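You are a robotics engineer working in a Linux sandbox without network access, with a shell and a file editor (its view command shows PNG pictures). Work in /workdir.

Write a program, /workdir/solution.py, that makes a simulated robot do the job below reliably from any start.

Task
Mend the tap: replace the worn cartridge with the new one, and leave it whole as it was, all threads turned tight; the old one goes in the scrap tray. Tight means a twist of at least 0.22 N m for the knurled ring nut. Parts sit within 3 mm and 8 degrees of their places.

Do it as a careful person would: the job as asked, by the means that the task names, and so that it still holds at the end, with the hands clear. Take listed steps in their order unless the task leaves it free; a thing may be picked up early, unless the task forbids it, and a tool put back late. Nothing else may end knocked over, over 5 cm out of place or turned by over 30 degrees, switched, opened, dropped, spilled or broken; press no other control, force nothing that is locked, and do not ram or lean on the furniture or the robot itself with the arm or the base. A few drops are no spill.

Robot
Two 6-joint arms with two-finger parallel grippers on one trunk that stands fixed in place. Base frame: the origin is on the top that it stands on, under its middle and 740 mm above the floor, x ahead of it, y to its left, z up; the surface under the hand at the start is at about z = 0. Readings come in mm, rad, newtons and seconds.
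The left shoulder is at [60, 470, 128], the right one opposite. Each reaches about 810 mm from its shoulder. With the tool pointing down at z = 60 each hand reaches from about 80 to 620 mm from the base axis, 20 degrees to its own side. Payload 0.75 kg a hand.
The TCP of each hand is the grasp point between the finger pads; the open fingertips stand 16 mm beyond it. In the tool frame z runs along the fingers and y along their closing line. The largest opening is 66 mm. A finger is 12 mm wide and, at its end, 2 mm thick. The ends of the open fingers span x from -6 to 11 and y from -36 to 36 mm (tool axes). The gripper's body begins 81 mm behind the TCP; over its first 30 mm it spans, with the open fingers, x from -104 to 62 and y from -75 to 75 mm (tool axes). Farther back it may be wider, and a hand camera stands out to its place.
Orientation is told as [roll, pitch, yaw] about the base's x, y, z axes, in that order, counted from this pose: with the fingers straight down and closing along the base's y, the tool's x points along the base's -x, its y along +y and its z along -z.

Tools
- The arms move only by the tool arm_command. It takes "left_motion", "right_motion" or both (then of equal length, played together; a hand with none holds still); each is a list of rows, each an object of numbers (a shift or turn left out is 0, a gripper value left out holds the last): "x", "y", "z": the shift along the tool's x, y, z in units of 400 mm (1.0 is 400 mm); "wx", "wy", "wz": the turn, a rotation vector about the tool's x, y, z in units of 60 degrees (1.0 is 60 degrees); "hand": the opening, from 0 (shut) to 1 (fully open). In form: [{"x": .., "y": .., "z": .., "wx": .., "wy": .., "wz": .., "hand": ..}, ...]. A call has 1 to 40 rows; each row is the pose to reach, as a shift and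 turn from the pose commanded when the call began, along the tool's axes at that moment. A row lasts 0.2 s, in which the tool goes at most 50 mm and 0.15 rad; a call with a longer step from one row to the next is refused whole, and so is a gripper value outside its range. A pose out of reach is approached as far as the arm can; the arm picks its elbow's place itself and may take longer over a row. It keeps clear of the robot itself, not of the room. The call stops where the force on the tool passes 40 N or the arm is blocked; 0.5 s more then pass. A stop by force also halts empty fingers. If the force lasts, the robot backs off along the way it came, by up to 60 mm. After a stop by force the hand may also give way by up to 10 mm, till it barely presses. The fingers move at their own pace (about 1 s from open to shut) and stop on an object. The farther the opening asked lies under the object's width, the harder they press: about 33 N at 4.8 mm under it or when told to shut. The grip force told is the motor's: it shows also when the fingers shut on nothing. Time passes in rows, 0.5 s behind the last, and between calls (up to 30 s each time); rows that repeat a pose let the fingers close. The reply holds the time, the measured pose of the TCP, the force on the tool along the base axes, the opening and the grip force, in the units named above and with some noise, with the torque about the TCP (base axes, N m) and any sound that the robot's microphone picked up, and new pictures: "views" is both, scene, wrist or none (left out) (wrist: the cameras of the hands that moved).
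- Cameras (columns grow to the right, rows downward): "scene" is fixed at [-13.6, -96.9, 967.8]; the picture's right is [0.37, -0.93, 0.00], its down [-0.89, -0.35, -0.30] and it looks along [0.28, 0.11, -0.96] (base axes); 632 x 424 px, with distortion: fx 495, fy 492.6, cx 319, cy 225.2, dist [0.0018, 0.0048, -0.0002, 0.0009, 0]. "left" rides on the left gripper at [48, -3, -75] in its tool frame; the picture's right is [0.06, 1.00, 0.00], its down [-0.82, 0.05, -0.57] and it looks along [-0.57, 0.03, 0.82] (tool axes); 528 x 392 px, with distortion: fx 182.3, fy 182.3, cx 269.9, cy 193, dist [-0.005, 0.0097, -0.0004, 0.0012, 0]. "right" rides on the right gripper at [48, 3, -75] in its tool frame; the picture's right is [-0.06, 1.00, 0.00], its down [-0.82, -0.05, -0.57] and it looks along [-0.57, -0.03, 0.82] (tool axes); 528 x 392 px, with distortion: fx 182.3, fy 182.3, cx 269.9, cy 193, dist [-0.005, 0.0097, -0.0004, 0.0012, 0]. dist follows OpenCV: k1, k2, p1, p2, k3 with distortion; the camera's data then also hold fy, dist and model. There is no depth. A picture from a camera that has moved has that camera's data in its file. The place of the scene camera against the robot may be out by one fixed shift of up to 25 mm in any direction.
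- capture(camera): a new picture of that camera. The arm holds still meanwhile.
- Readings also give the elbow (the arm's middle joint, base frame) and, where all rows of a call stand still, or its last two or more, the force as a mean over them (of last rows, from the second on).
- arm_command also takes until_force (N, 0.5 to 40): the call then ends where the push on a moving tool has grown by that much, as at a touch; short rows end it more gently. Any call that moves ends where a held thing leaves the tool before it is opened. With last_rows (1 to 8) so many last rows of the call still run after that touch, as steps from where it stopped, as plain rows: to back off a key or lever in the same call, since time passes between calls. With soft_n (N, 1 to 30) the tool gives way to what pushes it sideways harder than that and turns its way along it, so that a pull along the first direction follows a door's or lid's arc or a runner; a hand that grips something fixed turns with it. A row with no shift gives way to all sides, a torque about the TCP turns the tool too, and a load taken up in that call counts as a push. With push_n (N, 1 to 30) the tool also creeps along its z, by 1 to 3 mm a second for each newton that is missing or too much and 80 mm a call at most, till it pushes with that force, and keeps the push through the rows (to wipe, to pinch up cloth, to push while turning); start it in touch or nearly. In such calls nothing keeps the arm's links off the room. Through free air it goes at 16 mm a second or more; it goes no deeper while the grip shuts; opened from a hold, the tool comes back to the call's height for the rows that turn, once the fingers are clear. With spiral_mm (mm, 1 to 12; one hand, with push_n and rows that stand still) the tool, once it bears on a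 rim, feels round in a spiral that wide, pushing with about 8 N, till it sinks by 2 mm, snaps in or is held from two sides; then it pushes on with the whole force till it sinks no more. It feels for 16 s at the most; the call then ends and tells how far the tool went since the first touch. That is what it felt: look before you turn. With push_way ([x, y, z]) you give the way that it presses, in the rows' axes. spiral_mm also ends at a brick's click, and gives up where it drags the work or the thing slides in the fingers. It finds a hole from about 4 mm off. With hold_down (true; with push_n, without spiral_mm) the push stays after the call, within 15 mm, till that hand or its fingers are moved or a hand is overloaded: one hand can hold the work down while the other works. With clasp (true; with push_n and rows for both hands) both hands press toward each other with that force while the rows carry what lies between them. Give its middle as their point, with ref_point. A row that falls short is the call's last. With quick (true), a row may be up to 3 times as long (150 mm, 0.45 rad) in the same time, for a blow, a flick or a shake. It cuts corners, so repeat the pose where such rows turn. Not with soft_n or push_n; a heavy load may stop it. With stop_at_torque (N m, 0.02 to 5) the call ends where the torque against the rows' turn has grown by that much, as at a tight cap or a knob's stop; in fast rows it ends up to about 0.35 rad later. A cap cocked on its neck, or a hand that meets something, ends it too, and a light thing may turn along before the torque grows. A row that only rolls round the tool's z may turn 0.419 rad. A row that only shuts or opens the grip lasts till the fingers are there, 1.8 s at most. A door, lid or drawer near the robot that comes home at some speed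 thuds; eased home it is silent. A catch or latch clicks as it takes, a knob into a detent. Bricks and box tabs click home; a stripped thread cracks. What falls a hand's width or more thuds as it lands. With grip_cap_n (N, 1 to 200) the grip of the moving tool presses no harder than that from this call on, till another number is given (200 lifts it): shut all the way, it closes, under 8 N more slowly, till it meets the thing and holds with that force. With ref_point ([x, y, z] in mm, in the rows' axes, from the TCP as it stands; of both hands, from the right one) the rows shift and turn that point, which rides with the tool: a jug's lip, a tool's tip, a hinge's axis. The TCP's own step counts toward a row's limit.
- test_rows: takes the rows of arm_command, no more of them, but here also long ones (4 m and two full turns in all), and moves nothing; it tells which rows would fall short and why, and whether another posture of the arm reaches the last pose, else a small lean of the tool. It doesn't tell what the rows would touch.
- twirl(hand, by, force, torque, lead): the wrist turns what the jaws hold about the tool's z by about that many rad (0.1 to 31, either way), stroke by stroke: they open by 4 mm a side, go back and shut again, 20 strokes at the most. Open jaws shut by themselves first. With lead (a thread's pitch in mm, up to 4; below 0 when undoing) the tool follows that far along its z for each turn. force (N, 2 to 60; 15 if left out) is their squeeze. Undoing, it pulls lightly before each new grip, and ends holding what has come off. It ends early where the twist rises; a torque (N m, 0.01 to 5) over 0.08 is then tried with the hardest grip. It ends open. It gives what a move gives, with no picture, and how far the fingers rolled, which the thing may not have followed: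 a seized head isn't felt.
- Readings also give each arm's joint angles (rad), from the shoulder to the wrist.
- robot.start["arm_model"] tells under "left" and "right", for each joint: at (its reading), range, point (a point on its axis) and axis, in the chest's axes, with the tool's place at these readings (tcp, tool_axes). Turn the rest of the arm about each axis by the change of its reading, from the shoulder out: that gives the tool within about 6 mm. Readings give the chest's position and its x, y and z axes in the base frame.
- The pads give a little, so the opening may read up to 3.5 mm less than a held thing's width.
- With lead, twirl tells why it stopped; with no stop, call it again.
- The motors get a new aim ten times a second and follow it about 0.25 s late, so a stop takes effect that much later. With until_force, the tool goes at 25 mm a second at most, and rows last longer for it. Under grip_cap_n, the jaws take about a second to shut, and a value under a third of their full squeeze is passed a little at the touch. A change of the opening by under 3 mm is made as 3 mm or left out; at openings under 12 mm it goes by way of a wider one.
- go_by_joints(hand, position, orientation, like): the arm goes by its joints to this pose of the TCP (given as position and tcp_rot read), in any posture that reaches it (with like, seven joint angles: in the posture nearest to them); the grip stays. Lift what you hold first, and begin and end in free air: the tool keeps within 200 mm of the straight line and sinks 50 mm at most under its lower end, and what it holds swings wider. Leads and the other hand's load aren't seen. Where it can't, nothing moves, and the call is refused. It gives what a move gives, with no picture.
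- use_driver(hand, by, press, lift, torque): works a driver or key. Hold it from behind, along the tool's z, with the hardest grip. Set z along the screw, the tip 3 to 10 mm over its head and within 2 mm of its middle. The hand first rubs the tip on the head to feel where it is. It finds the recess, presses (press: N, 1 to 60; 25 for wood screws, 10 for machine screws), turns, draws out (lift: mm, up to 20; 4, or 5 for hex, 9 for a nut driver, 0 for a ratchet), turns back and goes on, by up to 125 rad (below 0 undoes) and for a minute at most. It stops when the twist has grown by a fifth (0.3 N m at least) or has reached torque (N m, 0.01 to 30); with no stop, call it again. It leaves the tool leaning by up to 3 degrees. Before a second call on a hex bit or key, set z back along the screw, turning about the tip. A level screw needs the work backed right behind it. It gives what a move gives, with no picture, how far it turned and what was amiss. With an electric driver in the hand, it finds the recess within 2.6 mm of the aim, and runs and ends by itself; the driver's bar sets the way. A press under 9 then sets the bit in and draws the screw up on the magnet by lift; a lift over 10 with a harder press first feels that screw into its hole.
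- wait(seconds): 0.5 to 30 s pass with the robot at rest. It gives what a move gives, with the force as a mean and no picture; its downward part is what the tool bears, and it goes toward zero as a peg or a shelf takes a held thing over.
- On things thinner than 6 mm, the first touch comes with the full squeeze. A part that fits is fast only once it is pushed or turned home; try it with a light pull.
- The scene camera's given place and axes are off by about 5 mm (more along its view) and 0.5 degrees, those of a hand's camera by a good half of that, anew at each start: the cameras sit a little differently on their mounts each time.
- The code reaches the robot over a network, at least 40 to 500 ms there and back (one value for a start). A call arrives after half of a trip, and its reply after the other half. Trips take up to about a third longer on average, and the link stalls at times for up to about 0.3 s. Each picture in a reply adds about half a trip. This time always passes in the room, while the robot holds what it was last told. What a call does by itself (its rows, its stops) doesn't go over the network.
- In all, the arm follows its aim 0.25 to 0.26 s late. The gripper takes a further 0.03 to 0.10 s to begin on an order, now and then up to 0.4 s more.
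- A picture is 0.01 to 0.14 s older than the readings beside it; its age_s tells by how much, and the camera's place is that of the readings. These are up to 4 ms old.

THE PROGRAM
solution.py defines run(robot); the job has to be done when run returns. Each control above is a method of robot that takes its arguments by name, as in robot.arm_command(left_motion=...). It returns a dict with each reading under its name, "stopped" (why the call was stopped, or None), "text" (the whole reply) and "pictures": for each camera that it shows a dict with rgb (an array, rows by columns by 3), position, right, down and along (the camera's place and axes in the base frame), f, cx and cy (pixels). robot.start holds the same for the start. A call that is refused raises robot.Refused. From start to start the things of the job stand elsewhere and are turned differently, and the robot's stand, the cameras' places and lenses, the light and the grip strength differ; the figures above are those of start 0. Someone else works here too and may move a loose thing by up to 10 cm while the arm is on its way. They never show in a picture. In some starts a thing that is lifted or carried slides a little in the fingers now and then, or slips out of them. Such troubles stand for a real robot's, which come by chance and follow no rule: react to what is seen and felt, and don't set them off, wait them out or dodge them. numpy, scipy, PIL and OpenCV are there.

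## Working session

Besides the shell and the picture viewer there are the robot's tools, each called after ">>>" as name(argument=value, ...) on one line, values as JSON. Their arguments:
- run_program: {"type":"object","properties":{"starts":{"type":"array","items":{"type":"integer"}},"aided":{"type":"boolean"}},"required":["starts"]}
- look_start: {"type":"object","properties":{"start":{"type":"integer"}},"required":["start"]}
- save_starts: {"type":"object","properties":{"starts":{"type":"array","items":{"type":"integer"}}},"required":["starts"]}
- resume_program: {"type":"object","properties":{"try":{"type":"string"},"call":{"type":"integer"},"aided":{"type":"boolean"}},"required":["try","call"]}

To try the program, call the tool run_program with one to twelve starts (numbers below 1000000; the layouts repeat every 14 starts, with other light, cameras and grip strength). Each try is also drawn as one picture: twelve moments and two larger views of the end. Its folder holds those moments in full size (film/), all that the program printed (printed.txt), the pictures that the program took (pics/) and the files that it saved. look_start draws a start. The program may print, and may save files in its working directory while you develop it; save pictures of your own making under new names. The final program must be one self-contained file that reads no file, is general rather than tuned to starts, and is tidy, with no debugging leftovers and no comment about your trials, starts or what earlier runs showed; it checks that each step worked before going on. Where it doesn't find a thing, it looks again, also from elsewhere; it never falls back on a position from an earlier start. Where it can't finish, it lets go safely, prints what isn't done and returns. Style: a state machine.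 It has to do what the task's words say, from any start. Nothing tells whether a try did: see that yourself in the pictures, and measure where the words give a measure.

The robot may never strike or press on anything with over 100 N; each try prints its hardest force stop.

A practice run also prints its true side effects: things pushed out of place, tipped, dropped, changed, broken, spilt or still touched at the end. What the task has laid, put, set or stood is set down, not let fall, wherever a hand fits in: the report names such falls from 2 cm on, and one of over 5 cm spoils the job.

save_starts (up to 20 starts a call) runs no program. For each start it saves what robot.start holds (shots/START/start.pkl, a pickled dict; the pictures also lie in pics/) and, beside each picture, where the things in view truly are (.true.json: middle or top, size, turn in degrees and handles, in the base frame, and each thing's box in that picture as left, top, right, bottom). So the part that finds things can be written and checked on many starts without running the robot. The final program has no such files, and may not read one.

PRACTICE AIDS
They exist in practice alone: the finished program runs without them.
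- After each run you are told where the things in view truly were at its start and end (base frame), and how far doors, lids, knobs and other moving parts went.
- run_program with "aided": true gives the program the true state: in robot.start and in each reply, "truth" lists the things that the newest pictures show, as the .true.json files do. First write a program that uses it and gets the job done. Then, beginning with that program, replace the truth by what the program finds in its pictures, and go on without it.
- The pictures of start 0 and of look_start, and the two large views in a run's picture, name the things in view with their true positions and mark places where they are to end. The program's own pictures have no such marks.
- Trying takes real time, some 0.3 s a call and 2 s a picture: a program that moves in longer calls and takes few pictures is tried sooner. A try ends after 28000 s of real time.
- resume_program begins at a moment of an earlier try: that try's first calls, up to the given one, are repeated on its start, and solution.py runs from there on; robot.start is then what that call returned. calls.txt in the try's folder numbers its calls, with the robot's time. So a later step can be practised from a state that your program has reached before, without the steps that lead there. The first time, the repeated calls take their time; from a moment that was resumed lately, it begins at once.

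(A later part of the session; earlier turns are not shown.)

```bash
cd /workdir && cat src/c_*.py src/d_*.py
```

```text
# ---------------------------------------------------------------- the tap and its parts

def spots(radius, z, count):
    return ring(radius, z, count).points


class Shape:
    """A thing's edges, and the upright cylinders that fill it.  Its origin is the foot of its axis."""

    def __init__(self, edges, solids, matt=False):
        self.edges, self.solids, self.matt = edges, np.array(solids, float), matt

    def outline(self, eye):
        """The edges, with the sides of the cylinders if those stand out from the background."""
        edges = self.edges
        for _, _, radius, bottom, top in self.solids if self.matt else ():
            if norm(eye[:2]) > 1.3 * radius:
                for side in (-1, 1):
                    foot = radius * along(heading(eye) + side * np.arccos(radius / norm(eye[:2])))
                    edges = edges + line(foot + bottom * UP, foot + top * UP, int((top - bottom) / 3), span=(0.15, 0.85))
        return edges


class Part(Shape):
    """A loose part.  face are points of its upper side that show its colour, around are points just beside it.
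    On the tap its foot is guided from the height entry down to its seat.  Over its foot, the TCP is at the height
    grip when it is held, and the fingertips at ledge when they press it home."""

    def __init__(self, name, shape, colour, face, around, entry, seat, grip, ledge):
        super().__init__(shape.edges, shape.solids, shape.matt)
        self.name, self.colour, self.face, self.around = name, colour, face, around
        self.entry, self.seat, self.grip, self.ledge = entry, seat, grip, ledge
        self.radius, self.height = self.solids[0, 2], self.solids[:, 4].max()
        self.middle = self.solids[0, 4] / 2 * UP
        self.has_handle = bool(self.solids[:, 0].any())
        self.core = np.concatenate([spots(0.7 * self.radius, share * self.solids[0, 4], 8) for share in (0.25, 0.75)])
        self.shell = np.concatenate([spots(radius, z, 16 if radius > 10 else 4) + (x, y, 0)
                                     for x, y, radius, *ends in self.solids for z in ends])

    def resting(self, rotation):
        """The pose in which the part, turned like this, rests on the table with its middle over the origin."""
        x, y, _ = rotation @ self.middle
        return pose((-x, -y, -(self.shell @ rotation[2]).min()), rotation)

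    def rests(self, tumbled):
        """The ways in which the part may lie on the table, each as its poses and by how many degrees it may be
        tilted from them.  One that has tumbled may be on its head or its side, or propped up by something."""

        def round_about(*tilts, step=6):
            alike = not self.has_handle and abs(np.sin(tilts[0][0] * DEG)) < 0.01
            yaws = [0.0] if alike else np.arange(0, 360, step) * DEG
            return [upright((0, 0, 0), yaw) @ self.resting(turn(np.array(tilt) * DEG)) for tilt in tilts for yaw in yaws]

        standing, inverted = round_about((0, 0, 0)), round_about((180, 0, 0))
        if not tumbled:
            return [(standing, 0.7)]
        if self.has_handle:
            return [(standing, 0.7), (inverted, 0.7), (standing, 6), (inverted, 6), (round_about((90, 0, 0), (-90, 0, 0)), 6)]
        propped = round_about(*[(tilt, 0, 0) for tilt in (12, 30, 50, 70, 110, 130, 150, 168)], step=18)
        return [(standing, 0.7), (round_about((90, 0, 0)), 2), (propped, 6)] + [(inverted, 0.7)] * bool(self.height < 2 * self.radius)


class Plate(Shape):
    """The tap's foot plate with its two tabs.  The spout, which points along x, is among its solids."""

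    def __init__(self):
        pieces = [line(np.r_[side * np.array(a), z], np.r_[side * np.array(b), z], count, GREENER, span=span)
                  for a, b, z, count, span in (((-60, 50), (60, 50), 8, 30, (0.04, 0.96)),
                                               ((60, 50), (60, 14), 8, 10, (0.08, 0.95)),
                                               ((60, -14), (60, -50), 8, 10, (0.05, 0.92)),
                                               ((63, 12), (82, 12), 4, 4, (0.1, 0.85)),
                                               ((82, 12), (82, -12), 4, 6, (0.15, 0.85)),
                                               ((82, -12), (63, -12), 4, 4, (0.15, 0.9)))
                  for side in (-1, 1)]
        spout = [(x, 0, 13, 45, 78) for x in range(30, 110, 10)] + [(110, 0, 14, 35, 72)]
        super().__init__(sum(pieces[1:], pieces[0]), [(0, 0, 31, 9, 13)] + spout)

    def outline(self, eye):
        """Where a side of the plate faces the eye, its lower edge borders on the table."""
        edges = self.edges[:]
        edges.points = edges.points.copy()
        edges.points[((eye - edges.points) * np.cross(UP, edges.tangents)).sum(1) > 0, 2] = 0.3
        return edges


def handle_edges():
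    corners = [(24, 9.1, 17), (84.5, 8.4, 22), (84.5, -8.4, 22), (24, -9.1, 17)]
    return line(*corners[:2], 20) + line(*corners[1:3], 6, span=(0.2, 0.8)) + line(*corners[2:], 20)


PLATE = Plate()
BODY = Shape(ring(27.65, 78) + ring(20.6, 96.5), [(0, 0, 28, 8, 78), (0, 0, 20.6, 78, 96.5)])
NECK_TOP = 96.5
CARTRIDGE = Shape(ring(17.0, 32.4) + ring(11.2, 41.9, 32) + ring(4.85, 61, 16) + ring(17.2, 0.3, 36),
                  [(0, 0, 17.5, 0, 32.4), (0, 0, 11.2, 32.4, 41.9), (0, 0, 5, 41.9, 61)], matt=True)


def tap_parts():
    """The worn and the new cartridge, the ring nut, the shroud and the lever."""
    cartridge = dict(shape=CARTRIDGE, face=np.r_[spots(14, 32, 10), spots(8, 42, 6)], around=spots(27, 24, 16),
                     entry=NECK_TOP, seat=78, grip=37, ledge=42)
    nut = Shape(ring(24.2, 28) + ring(12.5, 28, 24) + ring(24.75, 0) + ring(21, 0), [(0, 0, 25, 0, 28)], matt=True)
    shroud = Shape(ring(27.9, 42) + ring(12.8, 42, 24) + ring(26.2, 0), [(0, 0, 28.5, 0, 42)])
    lever = Shape(ring(17.95, 25) + ring(20.95, 21.8) + ring(20.9, 0) + ring(5.5, 0, 16) + handle_edges(),
                  [(0, 0, 21, 0, 22), (0, 0, 18, 22, 25)] + [(x, 0, 8.5, 10, 14 + x / 12) for x in range(28, 80, 8)])
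    return (Part("worn cartridge", colour=BROWN, **cartridge),
            Part("new cartridge", colour=BLUE, **cartridge),
            Part("ring nut", nut, BRASS, spots(18.5, 28, 16), spots(33, 22, 16),
                 entry=NECK_TOP, seat=86, grip=19, ledge=28),
            Part("shroud", shroud, CHROME, np.r_[spots(17, 42, 8), spots(23, 42, 12)], spots(35, 42, 16),
                 entry=114, seat=78, grip=28, ledge=42),
            Part("lever", lever, CHROME, np.r_[spots(6, 25, 5), spots(14, 25, 11)], spots(27, 22, 16),
                 entry=140, seat=124, grip=19, ledge=25))


# ---------------------------------------------------------------- seeing things

def peaks(scores, count, spacing):
    """The cells with the highest scores in an array, no two of them closer than so many cells."""
    scores, tops = scores.copy(), []
    for _ in range(count):
        tops.append(np.unravel_index(scores.argmax(), scores.shape))
        scores[tuple(slice(max(k - spacing, 0), k + spacing + 1) for k in tops[-1])] = 0
    return tops


class View:
    """A picture taken from a known place.  screens are the (shape, pose) of things that may hide others."""

    def __init__(self, picture, place, tool=None, gap=OPEN):
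        self.picture, self.place, self.tool, self.gap = picture, place, tool, gap
        self.screens = []

    def without(self, *shapes):
        """The same view, in which these shapes are not taken to hide anything."""
        view = copy.copy(self)
        view.screens = [screen for screen in self.screens if screen[0] not in shapes]
        return view

    def beyond_screens(self):
        """The same view, in which the edges of the known things are not heeded."""
        view = copy.copy(self)
        view.picture = copy.copy(self.picture)
        view.picture.heed = np.ones(self.picture.rgb.shape[:2], np.float32)
        for shape, frame in self.screens:
            edges = self.edges(alone(shape), frame)
            ends = [self.pixels(carry(frame, edges.points + way * edges.tangents)) for way in (-3, 3)]
            cv2.polylines(view.picture.heed, list(np.int32(np.round(np.stack(ends, 1)))), False, 0, 4)
        return view

    def pixels(self, points):
        return self.picture.project(carry(inverse(self.place), points))

    def shows(self, points, screens=()):
        """Which points are in the picture with nothing known in front of them."""
        flat = np.reshape(points, (-1, 3))
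        pixels = self.pixels(flat)
        out = self.picture.holds(pixels) & ((flat - self.place[:3, 3]) @ self.place[:3, 2] > 10)
        if self.tool is not None:
            out &= ~behind_fingers(self.picture, inverse(self.tool) @ self.place, self.gap, pixels)
        for shape, frame in self.screens + list(screens):
            back = inverse(frame)
            out &= ~hidden(carry(back, flat), carry(back, self.place[:3, 3]), shape.solids)
        return out.reshape(np.shape(points)[:-1])

    def colour(self, points, *colours):
        tones = sample(self.picture.tones, self.pixels(points))
        return np.max([likeness(tones, colour) for colour in colours], 0)

    def share(self, points, *colours):
        """The share of the visible points, along the last axis, that have such a colour; less if few are visible."""
        visible = self.shows(points)
        return (self.colour(points, *colours) * visible).sum(-1) / np.maximum(visible.sum(-1), 0.6 * visible.shape[-1])

    def looks_like(self, part, points):
        """How well points match a part's colour, 0 to 1.  Glare may bleach brass, so there grey counts half."""
        own = self.share(points, part.colour)
        return (own + self.share(points, BRASS, PAPER)) / 2 if part.colour is BRASS else own

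    def support(self, fit):
        """How well the picture bears a fit out, 0 to 1.  Edge points that fall together count as one."""
        _, cell, counts = np.unique(self.picture.project(carry(fit.frame, fit.edges.points)) // 2.5, axis=0,
                                    return_inverse=True, return_counts=True)
        weights = 1 / counts[cell.ravel()]
        return float(weights @ fit.good / max(weights.sum(), 45))

    def edges(self, pieces, frame):
        """The visible edges of a thing made of (shape, pose in the thing), each labelled with its piece's number."""
        placed, found = [(shape, frame @ at) for shape, at in pieces], []
        for number, (shape, at) in enumerate(pieces):
            edges = shape.outline(carry(inverse(frame @ at), self.place[:3, 3]))
            found.append(Edges(carry(at, edges.points), edges.tangents @ at[:3, :3].T, edges.change, number))
        edges = sum(found[1:], found[0])
        return edges[self.shows(carry(frame, edges.points), placed)]

    def fit(self, pieces, guess, pivot, spread, reaches=(3, 2, 1.5)):
        """Fits a thing that may be off its guessed pose by spread: mm along and degrees about the pivot's axes."""
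        before, after = inverse(self.place) @ pivot, inverse(pivot) @ guess
        fit = fit_edges(self.picture, lambda x: before @ nudge(x) @ after,
                        lambda frame: self.edges(pieces, self.place @ frame),
                        np.array(spread) * np.repeat([1, DEG], 3), reaches=reaches)
        fit.pose = self.place @ fit.frame
        return fit

    def best_of(self, pieces, guess, frames, half=1.0):
        """Of many poses near the guess, the one at which the thing's edges match best."""
        edges = self.edges(pieces, guess)
        if len(edges) < 8:
            return guess
        return frames[merits(self.picture, edges, inverse(self.place) @ np.asarray(frames), half).argmax()]

    def hunt(self, part, guesses, shifts, spread, count):
        """The best fit of a part from so many promising starts: some guessed poses, each tried with many shifts."""
        hopes, starts = [], []
        for guess in guesses:
            edges, frames = self.edges(alone(part), guess), shifted(guess, shifts)
            if len(edges) >= 16:
                values = merits(self.picture, edges[::2], inverse(self.place) @ frames, 1.5)
                hopes += [(values[k], frames[k]) for k in np.argsort(-values)[:3 * count]]
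        for _, frame in sorted(hopes, key=lambda hope: -hope[0])[:20 * count]:
            if len(starts) < count and all(apart(frame, start) > 3.5 for start in starts):
                starts.append(frame)
        fits = [self.fit(alone(part), start, upright(carry(start, part.middle)), spread) for start in starts or guesses[:1]]
        return max(fits, key=self.support)


def alone(shape):
    return [(shape, np.eye(4))]


CELL = 3.0
TABLE_CELLS = grid(np.arange(-60, 700, CELL), np.arange(-600, 600, CELL), [0.0]).reshape(254, 400, 3)


def box_template(length, width, yaw, band):
    """Two kernels that average over a band just inside, and just outside, a rectangle's border."""
    offsets = steps(np.hypot(length, width) / 2 + band + CELL, CELL)
    x, y, _ = (grid(offsets, offsets, [0.0]) @ turn(yaw * UP)).T.reshape(3, len(offsets), -1)
    beyond = np.maximum(np.abs(x) - length / 2, np.abs(y) - width / 2)
    bands = (beyond < -1) & (beyond > -band), (beyond > 1) & (beyond < band)
    return [np.float32(cells / cells.sum()) for cells in bands]


def find_boxes(view, length, width, z, colour, count):
    """The likeliest places of a coloured rectangle on the table, as (score, pose)."""
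    points = TABLE_CELLS + z * UP
    visible = view.shows(points)
    inside, outside = (np.float32(np.where(visible, view.colour(points, each), 0.3)) for each in (colour, TABLE))
    yaws = np.arange(0, np.pi, 5 * DEG)
    scores = np.array([cv2.filter2D(inside, -1, inner) * cv2.filter2D(outside, -1, outer)
                       for inner, outer in (box_template(length, width, yaw, 11) for yaw in yaws)])
    best = scores.max(0)
    return [(float(best[cell]), upright(TABLE_CELLS[cell], yaws[scores.argmax(0)[cell]])) for cell in peaks(best, count, 15)]


def find_leaflet(view):
    """Points along the lower edge of the leaflet, from which it leans back."""
    light = view.shows(TABLE_CELLS) & (view.colour(TABLE_CELLS, PAPER) > 0.5)
    labels, _ = ndimage.label(ndimage.binary_closing(ndimage.binary_opening(light, iterations=2), iterations=5))
    sizes = np.r_[0, np.bincount(labels.ravel())[1:]]
    if sizes.max() * CELL ** 2 < 100 ** 2:
        return []
    hull = cv2.convexHull(cv2.findNonZero(np.uint8(labels == sizes.argmax())))
    sheet = cv2.fillConvexPoly(np.zeros(light.shape, np.uint8), hull, 1)
    edge = TABLE_CELLS[sheet.argmax(0), np.arange(sheet.shape[1])][sheet.any(0)]
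    return edge[np.linspace(0, len(edge) - 1, 24).astype(int)]


def cells_near(point, reach):
    return np.linalg.norm((TABLE_CELLS - point)[..., :2], axis=-1) < reach


def likely_places(view, part, cells):
    """The places, among some cells of the table, where something of the part's size and colour stands out."""
    cells = cells.copy()
    cells[cells] = view.colour(TABLE_CELLS[cells][:, None] + part.face[::3], TABLE, RED).mean(-1) < 0.8
    feet, scores = TABLE_CELLS[cells][:, None], np.zeros(cells.shape)
    slopes = np.hypot(*np.gradient(view.picture.smooth.mean(-1))) * view.picture.heed
    rims = feet + 0.8 * part.around * [1, 1, 0] + part.around * UP
    busy = (sample(cv2.GaussianBlur(np.tanh(slopes / 6), (0, 0), 3), view.pixels(rims)) * view.shows(rims)).mean(-1)
    free = view.share(feet + part.around, TABLE, RED)
    scores[cells] = view.looks_like(part, feet + part.face) * np.minimum(busy / 0.4, 1) * (0.3 + 0.7 * free)
    scores = ndimage.gaussian_filter(scores, 1)
    return [TABLE_CELLS[cell] for cell in peaks(scores, 4, 6) if scores[cell] > 0.1]


def fit_resting(view, part, place, rests, wobble):
    """The fit of a part that lies about at a place, in one of some ways."""
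    spread, heights = [3, 3, 2, wobble, wobble, 5], [0.0, 7.0][:1 + (wobble > 1)]
    fit = view.hunt(part, [pose(place) @ rest for rest in rests], grid(steps(10, 2), steps(10, 2), heights), spread, 3)
    fit = view.hunt(part, [fit.pose], grid(steps(4, 1), steps(4, 1), steps(6, 3)), spread, 8)
    likeness = max(view.looks_like(part, carry(fit.pose, points)) for points in (part.face, part.core))
    fit.score = view.support(fit) * min(1, 0.1 + 1.4 * likeness) * (1 - 0.02 * wobble)
    return fit


def find_part(view, part, cells, tumbled):
    """The fit of a part on some cells of the table, upright unless it has tumbled; None if none is seen."""
    view = view.without(part).beyond_screens()
    places = likely_places(view, part, cells)
    fits = [fit_resting(view, part, place, *way) for place in places for way in part.rests(tumbled)]
    fit = max(fits, key=lambda each: each.score, default=None)
    return fit if fit and fit.score > 0.45 else None


def find_held(view, part, guess):
    """The fit of the part between the fingers, which may have slid and swung from its guessed pose in the tool."""
    view = view.without(part)
    tries = [view.tool @ nudge(np.array([x, 0, z, 0, swing * DEG, 0])) @ guess
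             for x, z, swing in grid(steps(9, 1), steps(12, 1.5), steps(18, 3))]
    expected = view.tool @ guess
    fits = [view.fit(alone(part), start, view.tool, [3, 0.7, 3, 0.7, 5, 5])
            for start in (expected, view.best_of(alone(part), expected, tries))]
    return max(fits, key=lambda fit: fit.share())


def fit_hanging(view, part, seat):
    """The fit of a part that has fallen on the tap and hangs there tilted or, if it has a handle, turned."""
    if part.has_handle:
        play, turns = 2.5, steps(180, 6)[:, None] * UP
    else:
        play, turns = 17.5, [tilt for tilt in grid(steps(45, 9), steps(45, 9), [0]) if norm(tilt) < 47]
    guesses = [seat @ pose(part.middle, turn(each * DEG)) @ pose(-part.middle) for each in turns]
    shifts = grid(steps(play, 2.5), steps(play, 2.5), np.arange(0, 33, 4.0))
    return view.hunt(part, guesses, shifts, [3, 3, 3, 5, 5, 5], 25)


def find_on_tap(view, part, seat):
    """The fit of the tap's topmost part, with how far it rises over its seat and whether it is crooked; None if it
    isn't there."""
    view = view.without(part)
    guess = view.best_of(alone(part), seat, shifted(seat, np.arange(-2, 22, 1.0)[:, None] * UP))
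    fit, crooked = view.fit(alone(part), guess, guess, [0.4, 0.4, 3, 0.5, 0.5, 8]), False
    if fit.share() < 0.7:
        other = fit_hanging(view, part, seat)
        off = inverse(seat) @ other.pose
        askew = lean_of(off) > 7 * DEG or norm(off[:2, 3]) > 5 or part.has_handle and off[0, 0] < np.cos(10 * DEG)
        if other.share() > max(0.62, fit.share() + 0.15) and (askew or fit.share() < 0.45):
            fit, crooked = other, askew
    fit.rise, fit.crooked = float(carry(inverse(seat), fit.pose[:3, 3])[2]), crooked
    return fit if fit.share() > 0.45 and view.share(carry(fit.pose, part.face), part.colour) > 0.2 else None


def find_tray(*views):
    """The pose of the red tray in the view that shows it best; None if none does."""
    score, frame = max((find_boxes(view, 130, 110, 26, RED, 1)[0] for view in views), key=lambda box: box[0])
    return frame if score > 0.25 else None


def tap_pieces(stack):
    """The tap with the parts that are on it, for fitting.  Piece 0 is the plate."""
    return [(PLATE, np.eye(4)), (BODY, np.eye(4))] + [(part, upright(part.seat * UP)) for part in stack]


def fit_tap_afresh(view, stack):
    """The fit of the tap in a hand camera's picture, wherever it stands; None if it isn't clearly there."""
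    pieces = tap_pieces(stack)
    for _, box in find_boxes(view, 120, 100, 8, SLATE, 3):
        fits = []
        for quarter in range(4):
            guess = box @ upright((0, 0, 0), quarter * np.pi / 2)
            guess = view.fit(pieces[:1], guess, guess, [8, 8, 15, 2, 2, 6], (8, 5, 3, 2)).pose
            leans = [guess @ nudge(np.r_[0, 0, 0, lean, 0]) for lean in grid(steps(7, 0.5), steps(7, 0.5)) * DEG]
            guess = view.best_of(pieces[2:], guess, leans)
            fits.append(view.fit(pieces, guess, guess, [4, 4, 8, 2, 2, 2], (4, 3, 2, 1.5)))
        fit = max(fits, key=lambda each: each.good.sum() * each.share())
        if fit.share(0) > 0.7 and fit.count(0) > 45 and fit.share(len(pieces) - 1) > 0.5:
            return fit
    return None
```

```bash
cd /workdir && cat src/e_*.py
```

```text
# ---------------------------------------------------------------- the arms

JOINTS = [0, 1, 3, 4, 5, 6]
PLAY = np.array([3.0, 11.0, 7.0, 3.0, 3.0, 3.0]) * 1e-3
STIFFNESS = 2.6e5  # N mm a radian, of the shoulder and the elbow
ROLL_RANGE = 2.85


class Trouble(Exception):
    """A step did not work."""


class Chain:
    """The kinematics of one arm."""

    def __init__(self, start, side):
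        model = start["arm_model"][side]
        chest = pose(start["chest position"], np.array(start["chest axes"]).T)
        u, _, vt = np.linalg.svd(np.array(model["tool_axes"]).T)
        self.rest = chest @ pose(model["tcp"], u @ vt)
        self.at = np.array(model["at"], float)[JOINTS]
        self.limits = np.array(model["range"], float)[JOINTS]
        self.points = carry(chest, np.array(model["point"])[JOINTS])
        self.axes = np.array(model["axis"])[JOINTS] @ chest[:3, :3].T
        self.axes /= np.linalg.norm(self.axes, axis=1)[:, None]
        self.shoulder, elbow, wrist = self.points[[1, 2, 4]]
        self.span = norm(elbow - self.shoulder) + norm(wrist - elbow)
        self.hand_length = norm(self.rest[:3, 3] - wrist)

    def forward(self, joints):
        """The tool's pose and the Jacobian."""
        frame, points, axes = np.eye(4), [], []
        for point, axis, angle in zip(self.points, self.axes, joints - self.at):
            points.append(carry(frame, point))
            axes.append(frame[:3, :3] @ axis)
            rotation = turn(axis * angle)
            frame = frame @ pose(point - rotation @ point, rotation)
        tool, axes = frame @ self.rest, np.array(axes)
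        return tool, np.vstack([np.cross(axes, tool[:3, 3] - np.array(points)).T, axes.T])

    def solve(self, goal):
        """The joint angles for a pose with the fingers pointing more or less down; None if there are none."""
        joints = self.at.copy()
        joints[0] += wrap(self.bearing(goal) - self.bearing(self.rest)) * self.axes[0, 2]
        for _ in range(30):
            tool, jacobian = self.forward(joints)
            twist = turn_of(tool[:3, :3].T @ goal[:3, :3])[2]
            if abs(twist) > 0.5:
                joints[5] += twist * (jacobian[3:, 5] @ tool[:3, 2])
                continue
            change = np.linalg.lstsq(jacobian, gap_between(tool, goal), rcond=None)[0]
            joints += change / max(1, np.abs(change).max() / 0.3)
            if np.abs(change).max() < 1e-5:
                joints[5] = wrap(joints[5])
                return joints
        return None

    def bearing(self, tool):
        return heading(tool[:3, 3] - self.shoulder)

    def roll_of(self, tool):
        return wrap(yaw_of_hand(tool) - self.bearing(tool))

    def distance(self, points):
        return np.linalg.norm((points - self.shoulder)[..., :2], axis=-1)

    def ceiling(self, points):
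        """The greatest height of the TCP over points with the fingers down and the elbow still bent."""
        return self.shoulder[2] - self.hand_length + np.sqrt(np.maximum((self.span - 12) ** 2 - self.distance(points) ** 2, 0))

    def reaches(self, points, height):
        return (self.distance(points) > 140) & (self.ceiling(points) > height)

    def allows(self, tool):
        """Whether the arm can stand at a pose with the wrist bent and no joint near the end of its range."""
        joints = self.solve(tool)
        return joints is not None and joints[4] > 0.4 and np.abs(joints[:, None] - self.limits).min() > 0.15 and \
            bool(np.all((joints > self.limits[:, 0]) & (joints < self.limits[:, 1])))

    def path(self, start, goal, pace):
        """Poses along a straight move that turns the way round that the wrist allows."""
        shift, roll = goal[:3, 3] - start[:3, 3], self.roll_of(goal) - self.roll_of(start)

        def spin(t):
            return wrap(self.bearing(pose(start[:3, 3] + t * shift)) - self.bearing(start)) + t * roll

        lean = turn_of(turn(-spin(1) * UP) @ goal[:3, :3] @ start[:3, :3].T)
        rate = np.abs(np.diff([spin(t) for t in np.linspace(0, 1, 21)])).max() * 20 + norm(lean)
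        count = int(np.ceil(max(norm(shift) / pace, rate / 0.125, 0.01)))
        return [pose(start[:3, 3] + t * shift, turn(spin(t) * UP) @ turn(t * lean) @ start[:3, :3])
                for t in np.cumsum([0, 0.5] + [1] * (count - 1) + [0.5]) / count]


class Link:
    """The robot's controls and its newest readings."""

    def __init__(self, robot):
        self.robot = robot
        self.readings = dict(robot.start)
        self.snapped = False

    def call(self, control, **arguments):
        reply = getattr(self.robot, control)(**arguments)
        self.readings.update(reply)
        self.snapped |= any(line.startswith("heard") and "snap" in line for line in reply.get("text", "").splitlines())
        return reply


class Arm:
    """One arm.  Its poses are true ones, as far as its errors have been measured."""

    def __init__(self, link, side):
        self.link, self.side = link, side
        self.chain = Chain(link.robot.start, side)
        self.offsets, self.camera_tilt, self.slack = np.zeros(6), np.zeros(2), np.zeros(6)
        self.part, self.grasp, self.width = None, None, 0.0
        self.measured = False
        picture = Picture(link.robot.start["pictures"][side])
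        self.stated_mount = inverse(self.reading) @ picture.place
        self.mount = fit_mount(picture, self.stated_mount, self.gap)

    def value(self, name):
        return np.array(self.link.readings[f"{self.side}_{name}"], float)

    @property
    def joints(self):
        return self.value("joint angles")[JOINTS]

    @property
    def gap(self):
        return float(self.value("finger_gap"))

    @property
    def reading(self):
        rotation = Rotation.from_euler("xyz", self.value("tcp_rot")).as_matrix() @ FINGERS_DOWN
        return pose(self.value("position"), rotation)

    @property
    def tool(self):
        return self.reading @ self.error(self.joints, self.offsets)

    @property
    def load(self):
        """The pose of the part in the hand."""
        return self.tool @ self.grasp

    def error(self, joints, offsets):
        """The tool's true pose in the frame that is read."""
        return inverse(self.chain.forward(joints)[0]) @ self.chain.forward(joints + offsets)[0]

    def camera(self, tilt):
        """The camera's pose on the hand."""
        return nudge(np.r_[0, 0, 0, tilt, 0]) @ (self.stated_mount if self.mount is None else self.mount)

    def send(self, shifts, opening=None, **options):
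        """Plays rows given as shifts and turns along the tool's axes; tells whether a stop that was asked for came."""
        rows = [dict(zip(("x", "y", "z", "wx", "wy", "wz"), map(float, np.r_[x[:3] / 400, x[3:] / (60 * DEG)])))
                for x in np.asarray(shifts, float)]
        if opening is not None:
            rows[0]["hand"] = float(np.clip(opening / OPEN, 0, 1))
        stopped = self.link.call("arm_command", **{f"{self.side}_motion": rows}, **options)["stopped"]
        if stopped:
            self.slack = np.zeros(6)
        if self.part and (self.gap < self.width - 7 or "left the tool" in (stopped or "")):
            raise Trouble(f"the {self.part.name} slipped in the fingers")
        if stopped and ("limit" in stopped or not {"until_force", "stop_at_torque", "push_n"} & set(options)):
            raise Trouble(f"the {self.side} arm {stopped}")
        return bool(stopped)

    def follow(self, path):
        """Moves along a list of poses from the present one, leading each joint by the play that friction gives it."""
        joints, slack = self.joints, self.slack
        jacobian = self.chain.forward(joints)[1]
        aims = [moved(path[0], jacobian @ slack)]
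        for before, frame in zip(path, path[1:]):
            change = np.linalg.lstsq(jacobian, gap_between(before, frame), rcond=None)[0]
            joints, slack = joints + change, np.clip(slack + 2 * change, -PLAY, PLAY)
            jacobian = self.chain.forward(joints)[1]
            stride = gap_between(aims[-1], moved(frame, jacobian @ slack))
            count = int(max(norm(stride[:3]) / 49, norm(stride[3:]) / 0.147)) + 1
            aims += [moved(aims[-1], stride * (k + 1) / count) for k in range(count)]
        while len(aims) > 1:
            shifts = [gap_between(np.eye(4), inverse(aims[0]) @ aim) for aim in aims[1:19]]
            self.send(shifts)
            aims = aims[len(shifts):]
        self.slack = slack
        if apart(self.reading, path[-1]) > 40:
            raise Trouble(f"the {self.side} arm fell short of its goal")

    def go(self, *goals, pace=40.0):
        """Moves in straight lines through some poses."""
        path = [self.reading]
        for goal in goals:
            joints = self.chain.solve(goal)
            error = self.error(self.joints if joints is None else joints, self.offsets)
            path += self.chain.path(path[-1], goal @ inverse(error), pace)[1:]
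        self.follow(path)

    def step(self, change, pace=10.0, **options):
        """Makes a small shift and turn, allowing for the play of the joints."""
        before, jacobian = self.reading, self.chain.forward(self.joints)[1]
        wanted = np.linalg.solve(self.chain.forward(self.joints + self.offsets)[1], change)
        asked = wanted + np.clip(np.abs(wanted) / 1.5e-3, 0, 1) * (np.sign(wanted) * PLAY - self.slack)
        x = (jacobian @ asked).reshape(2, 3) @ before[:3, :3]
        count = int(np.clip(np.ceil(max(norm(x[0]) / pace, norm(x[1]) / 0.1)), 1, 40))
        if self.send([x.ravel() * (k + 1) / count for k in range(count)], **options):
            return True
        done = np.linalg.solve(jacobian, gap_between(before, self.reading))
        self.slack = np.clip(self.slack + asked - done, -PLAY, PLAY)
        return False

    def settle(self, goal, side=1.3, height=2.0, lean=1.0, tries=5):
        """Steps to a pose till the TCP is within so many mm of it, and the lean within so many degrees.  What is
        nearly right is left alone, as the joints stick and jump in small moves.  It eases off what it bears on."""
        for _ in range(tries):
            miss = gap_between(self.tool, goal)
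            if miss[2] < 0 and self.value("contact_force")[2] > 16:
                self.shift(UP)
                return
            errors = np.array([norm(miss[:2]) / side, abs(miss[2]) / height, norm(miss[3:5]) / DEG / lean, abs(miss[5]) / DEG / 1.5])
            if errors.max() < 1:
                return
            self.step(miss * np.repeat(errors > [0, 0.7, 0.8, 0.7], [2, 1, 2, 1]))

    def shift(self, way, pace=10.0, **options):
        return self.step(np.r_[way, 0, 0, 0], pace, **options)

    def roll(self, angle, pace=0.4, **options):
        """Turns about the tool's z: a positive angle is clockwise from above."""
        count = int(np.clip(np.ceil(abs(angle) / pace), 1, 40))
        angle = np.clip(angle, -count * pace, count * pace)
        return self.send([(0, 0, 0, 0, 0, angle * (k + 1) / count) for k in range(count)], **options)

    def press(self, force, way, depth):
        """Pushes along a way till a force is felt, something snaps or the hand has sunk by depth; then eases off.
        The soft joints are wound up just as that force bends them, which keeps the hand from straying sideways."""
        start, bend = self.reading, self.chain.forward(self.joints)[1][:3].T @ way / STIFFNESS
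        wound, sunk = max(-self.value("contact_force") @ way - 5, 0), 0.0
        aim = start @ self.error(self.joints, wound * bend)
        for count in range(16):
            felt = -self.value("contact_force") @ way
            before, sunk = sunk, (self.reading - start)[:3, 3] @ way
            over = felt > force or sunk > depth or self.link.snapped or count == 15
            wound = 0 if over else wound + np.clip(force + 2 - felt, 3, 7) * (sunk - before < 2.5)
            goal = pose(sunk * way) @ start @ self.error(self.joints, wound * bend)
            change, aim = gap_between(np.eye(4), inverse(aim) @ goal), goal
            self.send([change * share for share in (0.3, 0.65, 1, 1)])
            if over:
                return

    def open(self, gap=OPEN):
        self.part = None
        self.send([np.zeros(6)], gap)

    def close_on(self, part, frame):
        """Grips a part that is at a known pose."""
        grasp = inverse(self.tool) @ frame
        width = part.height if abs(grasp[1, 2]) > 0.7 else 2 * part.radius
        self.send([np.zeros(6)], 0)
        if not -5 < self.gap - width < 1.5:
            raise Trouble(f"the fingers did not close on the {part.name}")
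        self.part, self.grasp, self.width = part, inverse(self.tool) @ frame, self.gap
        self.grasp[1, 3] -= carry(self.grasp, part.middle)[1]

    def look(self, screens=()):
        """A view through the hand's camera, taken at rest.  It shows anew how the part sits in the fingers."""
        self.send([np.zeros(6)], views="wrist")
        picture = Picture(self.link.readings["pictures"][self.side])
        if self.mount is None and self.gap > OPEN - 2:
            self.mount = fit_mount(picture, self.stated_mount, self.gap)
        view = View(picture, self.tool @ self.camera(self.camera_tilt), self.tool, self.gap)
        view.arm, view.joints, view.reading, view.screens = self, self.joints, self.reading, list(screens)
        if self.part:
            fit = find_held(view, self.part, self.grasp)
            view.shows_load = fit.share() > 0.45
            if view.shows_load:
                self.grasp = inverse(view.tool) @ fit.pose
            view.screens.append((self.part, self.load))
        return view


def calibrate(arms, tap, sightings):
    """Fits the arms' joint offsets and camera tilts, and the tap's place, to (view, fit) sightings of the tap."""

    def tap_at(x):
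        return upright(tap[:3, 3] * [1, 1, 0] + np.r_[x[0], x[1], 0], heading(tap[:3, 0]) + x[2] * DEG)

    def misses(x):
        errors = dict(zip(arms, x[3:].reshape(-1, 8) * DEG))
        out = [x[3:] / np.tile([1, 1, 1, 2.5, 1.5, 3, 0.5, 0.5], len(arms))]
        for view, fit in sightings:
            arm = view.arm
            seen = view.reading @ arm.error(view.joints, errors[arm][:6]) @ arm.camera(errors[arm][6:]) @ fit.frame
            miss = gap_between(seen @ pose(120 * UP), tap_at(x) @ pose(120 * UP))
            out.append(miss / np.repeat([1.0, 0.25 * DEG], 3) / max(1, norm(fit.frame[:3, 3]) / 280) ** 2)
        return np.concatenate(out)

    x = least_squares(misses, np.zeros(3 + 8 * len(arms)), loss="soft_l1", f_scale=2.0).x
    for arm, errors in zip(arms, x[3:].reshape(-1, 8) * DEG):
        arm.offsets, arm.camera_tilt = errors[:6], errors[6:]
    return tap_at(x)
```

```bash
cd /workdir && cat src/f_*.py
```

```text
# ---------------------------------------------------------------- the bench

def hand_points(gap=OPEN):
    """Points on the outside of the fingers and the gripper's body, in the tool frame."""
    points = [(x, y, -81) for x in (-104, -62, -20, 20, 62) for y in (-75, -38, 0, 38, 75)]
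    points += [(62, 0, -65), (35, 0, -65)] + [(x, y, -200) for x in (-50, 50) for y in (-50, 50)]
    for up in (0, 12, 25, 40, 60, 80):
        points += [(x, side * y, 16 - up) for side in (-1, 1) for x in (-6 - 0.15 * up, 11 + 0.25 * up)
                   for y in (gap / 2, gap / 2 + 3 + 0.4 * up)]
    return np.array(points, float)


def over_table(tool):
    """By how much the hand keeps off the table; the farther from the TCP, the less surely its place is known."""
    points = hand_points()
    return float((carry(tool, points)[:, 2] + 1.5 - 0.08 * np.linalg.norm(points - 16 * UP, axis=1)).min())


def leant(tool, lean):
    """A tool pose leant about the fingers' closing line."""
    return tool @ pose(rotation=turn((0, lean, 0)))


def posts_of(shape, frame):
    """Upright posts (x, y, radius, top) that cover a shape."""
    x, y, radius, bottom, top = shape.solids.T
    middles, half = carry(frame, np.c_[x, y, (bottom + top) / 2]), (top - bottom) / 2
    sine, cosine = np.sin(lean_of(frame)), np.cos(lean_of(frame))
    return np.c_[middles[:, :2], np.hypot(radius, half * sine), middles[:, 2] + half * cosine + radius * sine]


def beside(points, posts):
    """How far each point lies to the side of each post."""
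    return np.linalg.norm(points[..., None, :2] - posts[:, :2], axis=-1) - posts[:, 2]


def clearance(points, posts):
    """The least distance between some points and some posts; over all but the leading axes of the points."""
    return np.maximum(beside(points, posts), points[..., None, 2] - posts[:, 3]).min((-1, -2))


def hand_on(frame, height, yaw, ahead=0.0):
    """The tool pose with the fingers down the axis of a thing at frame, and the TCP that high over its foot."""
    return frame @ hand_down(height * UP, yaw - heading(frame[:3, 0])) @ pose((-ahead, 0, 0))


def backed(tool, distance):
    return tool @ pose(-distance * UP)


def knees(heights):
    """A few indices such that straight lines between them keep over the heights, and close to them."""
    kept = [0]
    while kept[-1] < len(heights) - 1:
        first = kept[-1]
        for last in range(len(heights) - 1, first, -1):
            over = np.linspace(heights[first], heights[last], last - first + 1) - heights[first:last + 1]
            if over.min() > -2 and over.max() < 25:
                break
        kept.append(last)
    return kept


TRAY = Shape(None, [(x, y, 12, 0, 30) for x in np.linspace(-57, 57, 7) for y in np.linspace(-47, 47, 6)
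                    if abs(x) > 50 or abs(y) > 40])
FOOT = Shape(None, [(x, y, 25, 0, 8) for x in (-60, -38, 0, 38, 60) for y in (-28, 0, 28) if abs(x) < 50 or y == 0])


class Bench:
    """What is known of the things on the table, and where that leaves room for a hand."""

    def __init__(self, arms):
        self.parts = self.worn, self.new, self.nut, self.shroud, self.lever = tap_parts()
        self.stack = [self.worn, self.nut, self.shroud, self.lever]
        self.tap, self.tray, self.loose, self.views, self.lever_turn = None, None, {}, [], 0.0
        self.fixtures = [(0, 0, 55, 50), (-10, 0, 30, 900)]
        self.shoulders = [arm.chain.shoulder for arm in arms]
        for x, y, _ in self.shoulders:
            self.fixtures += [(x, y, 120, 35), (x, y, 62, 190)]
        self.open = np.any([arm.chain.reaches(TABLE_CELLS, 100) for arm in arms], 0)
        self.open &= beside(TABLE_CELLS, np.array(self.fixtures)).min(-1) > 10

    def note_leaflet(self, edge):
        for x, y, _ in edge:
            self.fixtures += [(x + depth, y, 12, 20 + 2 * depth) for depth in range(10, 140, 20)]
            self.open &= (TABLE_CELLS[..., 0] < x) | (np.abs(TABLE_CELLS[..., 1] - y) > 12)

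    def find(self, view, part, near, reach, tumbled=False, not_at=()):
        """The fit of a part on the open table within reach of a point, but not where another thing stands."""
        cells = self.open & cells_near(near, reach) & ~cells_near(self.tap[:3, 3], 36)
        for place in list(not_at) + [carry(frame, other.middle) for other, frame in self.loose.items() if other is not part]:
            cells &= ~cells_near(place, 30)
        return find_part(view, part, cells, tumbled)

    def seat(self, part, rise=0.0):
        return self.tap @ upright((part.seat + rise) * UP, self.lever_turn * part.has_handle)

    def top(self):
        return max([NECK_TOP] + [part.seat + part.height for part in self.stack])

    def in_tray(self, point):
        return self.tray is not None and bool(np.all(np.abs(carry(inverse(self.tray), point)) < (58, 48, 40)))

    def things(self):
        """The (shape, pose) of the tap's pieces and the loose parts."""
        pieces = [] if self.tap is None else [(shape, self.tap @ at) for shape, at in tap_pieces(self.stack)]
        return pieces + list(self.loose.items())

    def posts(self, but=None):
        things = self.things() + [(FOOT, self.tap), (TRAY, self.tray)]
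        return np.vstack([self.fixtures] + [posts_of(shape, frame) for shape, frame in things
                                            if shape is not but and frame is not None])

    def rooms(self, tools, points, but=None):
        """How much room points that ride with the tool have at each of some poses."""
        posts = self.posts(but)
        return np.array([clearance(carry(tool, points), posts) for tool in tools])

    def review(self, view):
        """Keeps a new view, and finds again the parts that it shows to have been moved."""
        self.views = self.views[:3] + self.views[3:][-2:] + [view]
        for part, frame in list(self.loose.items()):
            if frame[2, 2] > 0.9 and view.without(part).share(carry(frame, part.face), TABLE) > 0.7:
                fit = self.find(view, part, frame[:3, 3], 130)
                if fit and fit.score > 0.6:
                    self.loose[part] = fit.pose
                    view.screens = [(shape, fit.pose if shape is part else at) for shape, at in view.screens]

    def bare(self, points):
        """Which points were bare table when they were last seen."""
        out = np.zeros(points.shape[:-1], bool)
        for view in self.views:
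            out = np.where(view.shows(points), view.colour(points, TABLE) > 0.4, out)
        return out

    def route(self, arm, goal):
        """Poses that take the hand over the things in between to a goal.  What it holds is kept low."""
        start, posts, points = arm.tool, self.posts(), hand_points(arm.gap)
        margin = 12 if arm.part else 16
        if arm.part:
            points = np.r_[points, carry(arm.grasp, arm.part.shell)]
        for end in (start, goal):
            room = np.maximum(beside(carry(end, points), posts), carry(end, points)[:, 2:] - posts[:, 3]).min(0)
            posts[:, 2] -= np.where(posts[:, 3] > 160, np.maximum(margin + 1 - room, 0), 0)
        floor = 0 if arm.part else min(start[2, 3], goal[2, 3])

        def leg(first, last):
            frames = np.array(arm.chain.path(first, last, 8))
            frames[:, 2, 3] = 0
            needs = []
            for frame in frames:
                placed = carry(frame, points)
                tops = np.where(beside(placed, posts) < margin, posts[:, 3], 4).max(1)
                needs.append(max(floor, (tops + margin - placed[:, 2]).max()))
            frames[:, 2, 3] = ndimage.maximum_filter1d(needs, 3)
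            if any(frame[2, 3] > max(min(arm.chain.ceiling(frame[:3, 3]), 340), start[2, 3], goal[2, 3]) for frame in frames):
                return None
            return list(frames[knees(frames[:, 2, 3])])

        def detours():
            yield []
            for distance, share, way in grid([70, 140], [0.5, 0, 1], np.arange(8) * np.pi / 4):
                via = start[:3, 3] + share * (goal[:3, 3] - start[:3, 3]) + distance * along(way)
                if arm.chain.reaches(via, 200) and via[0] > 100:
                    bearing = heading(via - arm.chain.shoulder)
                    yield [hand_down(via, bearing + arm.chain.roll_of(end)) for end in (start, goal)]

        rise, fall = ([hand_down(end[:3, 3], yaw_of_hand(end))] * (lean_of(end) > 20 * DEG and apart(start, goal) > 60)
                      for end in (start, goal))
        for detour in detours():
            way = [start] + rise + detour + fall + [goal]
            stops = []
            for first, last in zip(way, way[1:]):
                more = leg(first, last)
                if more is None:
                    break
                stops += more
            else:
                stops = [start] + stops + [goal]
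                if not arm.part:
                    stops[1][2, 3], stops[-2][2, 3] = max(stops[1][2, 3], start[2, 3]), max(stops[-2][2, 3], goal[2, 3])
                return [stop for before, stop in zip(stops, stops[1:]) if apart(before, stop) > 1]
        raise Trouble("there is no free way for the hand")

    def best_pose(self, arm, tools, merits, points, but=None, least=3.0):
        """Of some tool poses, the one that the arm can take with the most merit and room; None if there is none."""
        rooms = self.rooms(tools, points, but)
        for k in np.argsort(-np.asarray(merits) - np.minimum(rooms, 22)):
            roll = ROLL_RANGE - 0.1 - 0.7 * lean_of(tools[k])
            if rooms[k] > least and abs(arm.chain.roll_of(tools[k])) < roll and arm.chain.allows(tools[k]):
                return tools[k]
        return None

    def view_yaw(self, arm):
        """The hand's yaw for work at the tap: from behind the spout the camera sees the most of it."""
        askew = steps(np.pi, 5 * DEG)
        tools = [hand_on(self.tap, self.top() + 40, heading(self.tap[:3, 0]) + each) for each in askew]
        tool = self.best_pose(arm, tools, -40 * np.abs(askew), hand_points(), least=10)
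        if tool is None:
            raise Trouble("the hand can't get at the tap")
        return yaw_of_hand(tool)

    def stroke(self, arm):
        """The ends of the longest range of the wrist's roll in which the hand turns freely over the tap."""
        rolls = steps(2.7, 0.1)
        tools = [hand_on(self.tap, self.nut.seat + self.nut.grip, arm.chain.bearing(self.tap) + roll) for roll in rolls]
        posts = np.array(self.fixtures)
        ranges, _ = ndimage.label([clearance(carry(tool, hand_points()), posts) > 10 for tool in tools])
        free = rolls[ranges == np.r_[0, np.bincount(ranges)[1:]].argmax()]
        return free.min(), free.max()

    def mounting(self, arm, height, yaw):
        """The tool pose at which the part in the hand is on the tap's axis, with its foot at a height."""
        onto = self.seat(arm.part, height - arm.part.seat)
        if not arm.part.has_handle:
            onto = level_with(upright((0, 0, 0), yaw - yaw_of_hand(arm.tool)) @ arm.load, onto)
        return onto @ inverse(arm.grasp)

    def can_mount(self, arm, yaw):
        """Whether the part sits well enough in the hand to be put on the tap."""
        part, tool = arm.part, self.mounting(arm, self.top() + 20, yaw)
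        off, _, height = carry(inverse(arm.grasp), np.zeros(3)) @ turn(heading(arm.grasp[0, :3]) * UP)
        most_off, most_lean = (3, 3.5 * DEG) if part is self.nut else (8, 14 * DEG)
        return (abs(off) < most_off and abs(height - part.grip) < 9 and -arm.grasp[2, 2] > np.cos(most_lean)
                and abs(arm.chain.roll_of(tool)) < ROLL_RANGE and arm.chain.allows(tool)
                and clearance(carry(tool, hand_points()), np.array(self.fixtures)) > 5)

    def grip(self, arm, part, frame):
        """The tool pose for taking a part with the fingers along its axis; None if there is none."""
        return self.grip_standing(arm, part, frame, [0.0])

    def any_grip(self, arm, part, frame):
        """The tool pose for taking a part however it lies, with a leaning hand if need be; None if there is none."""
        if frame[2, 2] < 0.6:
            return self.grip_tumbled(arm, part, frame)
        tool = self.grip(arm, part, frame)
        return self.grip_standing(arm, part, frame, steps(40, 10) * DEG) if tool is None else tool

    def grip_standing(self, arm, part, frame, leans):
        handle, present = heading(frame[:3, 0]), yaw_of_hand(arm.tool)
        yaws = handle + grid([0, 180], steps(40, 10)).sum(1) * DEG if part.has_handle else present + steps(np.pi, 10 * DEG)
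        yaws, leans = grid(yaws, leans).T
        tools = [leant(hand_on(frame, part.grip, yaw, 0 if part is self.nut else 1.5), lean) for yaw, lean in zip(yaws, leans)]
        merits = -2 * np.abs(wrap(yaws - present))
        if part.has_handle:
            roll = wrap(yaws - handle + heading(self.seat(part)[:3, 0]) - arm.chain.bearing(self.tap))
            merits = -15 * np.abs(wrap(yaws - handle)) - 60 * (np.abs(roll) > ROLL_RANGE - 0.1)
        return self.best_grip(arm, part, tools, merits - 25 * np.abs(leans))

    def grip_tumbled(self, arm, part, frame):
        """A part that lies on its side or its head is taken with a leaning hand, so that leaning the other way
        will turn it up."""
        axis, present = frame[:3, 2], yaw_of_hand(arm.tool)
        yaws, leans = present + steps(np.pi, 10 * DEG), np.arange(-48, 41, 8) * DEG
        if axis[2] > -0.7:
            yaws = heading(axis) + np.array([0, np.pi]) + part.has_handle * np.pi / 2
        elif part.has_handle:
            yaws = heading(frame[:3, 0]) + np.array([38, -38, 142, -142]) * DEG
        centre = carry(frame, part.middle)
        tools = [leant(hand_down(centre, yaw), lean) @ pose((-2.5, 0, -7)) for yaw, lean in grid(yaws, leans)]
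        merits = np.array([-2 * abs(wrap(yaw_of_hand(tool) - present)) for tool in tools])
        if part is self.worn or part.has_handle and axis[2] > -0.7:
            merits -= [lean_of(tool) / DEG for tool in tools]
        else:
            merits -= [max(np.arccos(-tool[:3, 2] @ axis) / DEG, 55) for tool in tools]
        if part.has_handle and axis[2] < -0.7:
            merits -= [100 * (tool[:3, 2] @ frame[:3, 0] > 0.05) for tool in tools]
        return self.best_grip(arm, part, tools, merits)

    def best_grip(self, arm, part, tools, merits):
        """The best of some grips, each raised a little if it is too near the table."""
        lifts = np.array([max(-over_table(tool), 0) for tool in tools])
        fair = [k for k, tool in enumerate(tools) if lifts[k] < 7 and arm.chain.reaches(tool[:3, 3], 110)]
        return self.best_pose(arm, [pose(lifts[k] * UP) @ tools[k] for k in fair], (merits - lifts)[fair], hand_points(), part, -3.0)

    def placing(self, arm, spot, room=18.0):
        """The tool pose at which the part in the hand touches a spot, as nearly upright as the hand can lean
        it; None if there is no room."""
        part, way = arm.part, np.cross(arm.grasp[:3, 2], -UP)
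        crooked = np.arccos(np.clip(-arm.grasp[2, 2], -1, 1))
        keep = crooked > (60 if part is self.worn else 165) * DEG
        for lean in np.linspace(0 if keep else min(crooked, 56 * DEG), 0, 15):
            rotation = FINGERS_DOWN @ turn(way / (norm(way) + 1e-9) * lean)
            tool = part.resting(rotation @ arm.grasp[:3, :3]) @ inverse(arm.grasp)
            if lean < 8 * DEG or over_table(tool) > 0:
                break
        yaws = yaw_of_hand(arm.tool) + steps(np.pi, 15 * DEG)
        tools = [upright(spot, yaw) @ tool for yaw in yaws]
        merits = -4 * np.abs(wrap(yaws - yaw_of_hand(arm.tool)))
        if part.has_handle:
            merits -= [15 * abs(wrap(heading((each @ arm.grasp)[:3, 0]) - heading(self.tap[:3, 0]))) for each in tools]
        points = np.r_[hand_points(arm.gap + 16), carry(arm.grasp, part.shell)]
        return self.best_pose(arm, tools, merits, points, least=0.0 if self.in_tray(spot) else room)

    def free_spots(self, arms, near):
        """Bare places with room round them that each of these arms reaches, the best first.  What both of the
        robot's arms reach is kept free for handing things over."""
        cells = grid(np.arange(40, 520, 15.0), np.arange(-500, 501, 15.0), [0.0])
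        cells = cells[np.all([arm.chain.reaches(cells, 150) & (arm.chain.distance(cells) > 220) for arm in arms], 0)]
        posts, shared = self.posts(), np.max([np.linalg.norm((cells - each)[:, :2], axis=1) for each in self.shoulders], 0)
        rooms, headrooms = (beside(cells, some).min(1) for some in (posts, posts[posts[:, 3] > 110]))
        costs = np.linalg.norm((cells - near)[:, :2], axis=1) - 2.5 * np.minimum(rooms, 80) - np.minimum(headrooms, 130)
        costs += np.clip(640 - shared, 0, 60) * 1.5 * (len(set(arms)) == 1)
        cells = cells[[k for k in np.argsort(costs) if rooms[k] > 36 and not self.in_tray(cells[k])][:500]]
        return cells[self.bare(cells[:, None] + np.concatenate([spots(r, 0, 10) for r in (12, 30, 45)])).mean(1) > 0.95]
```

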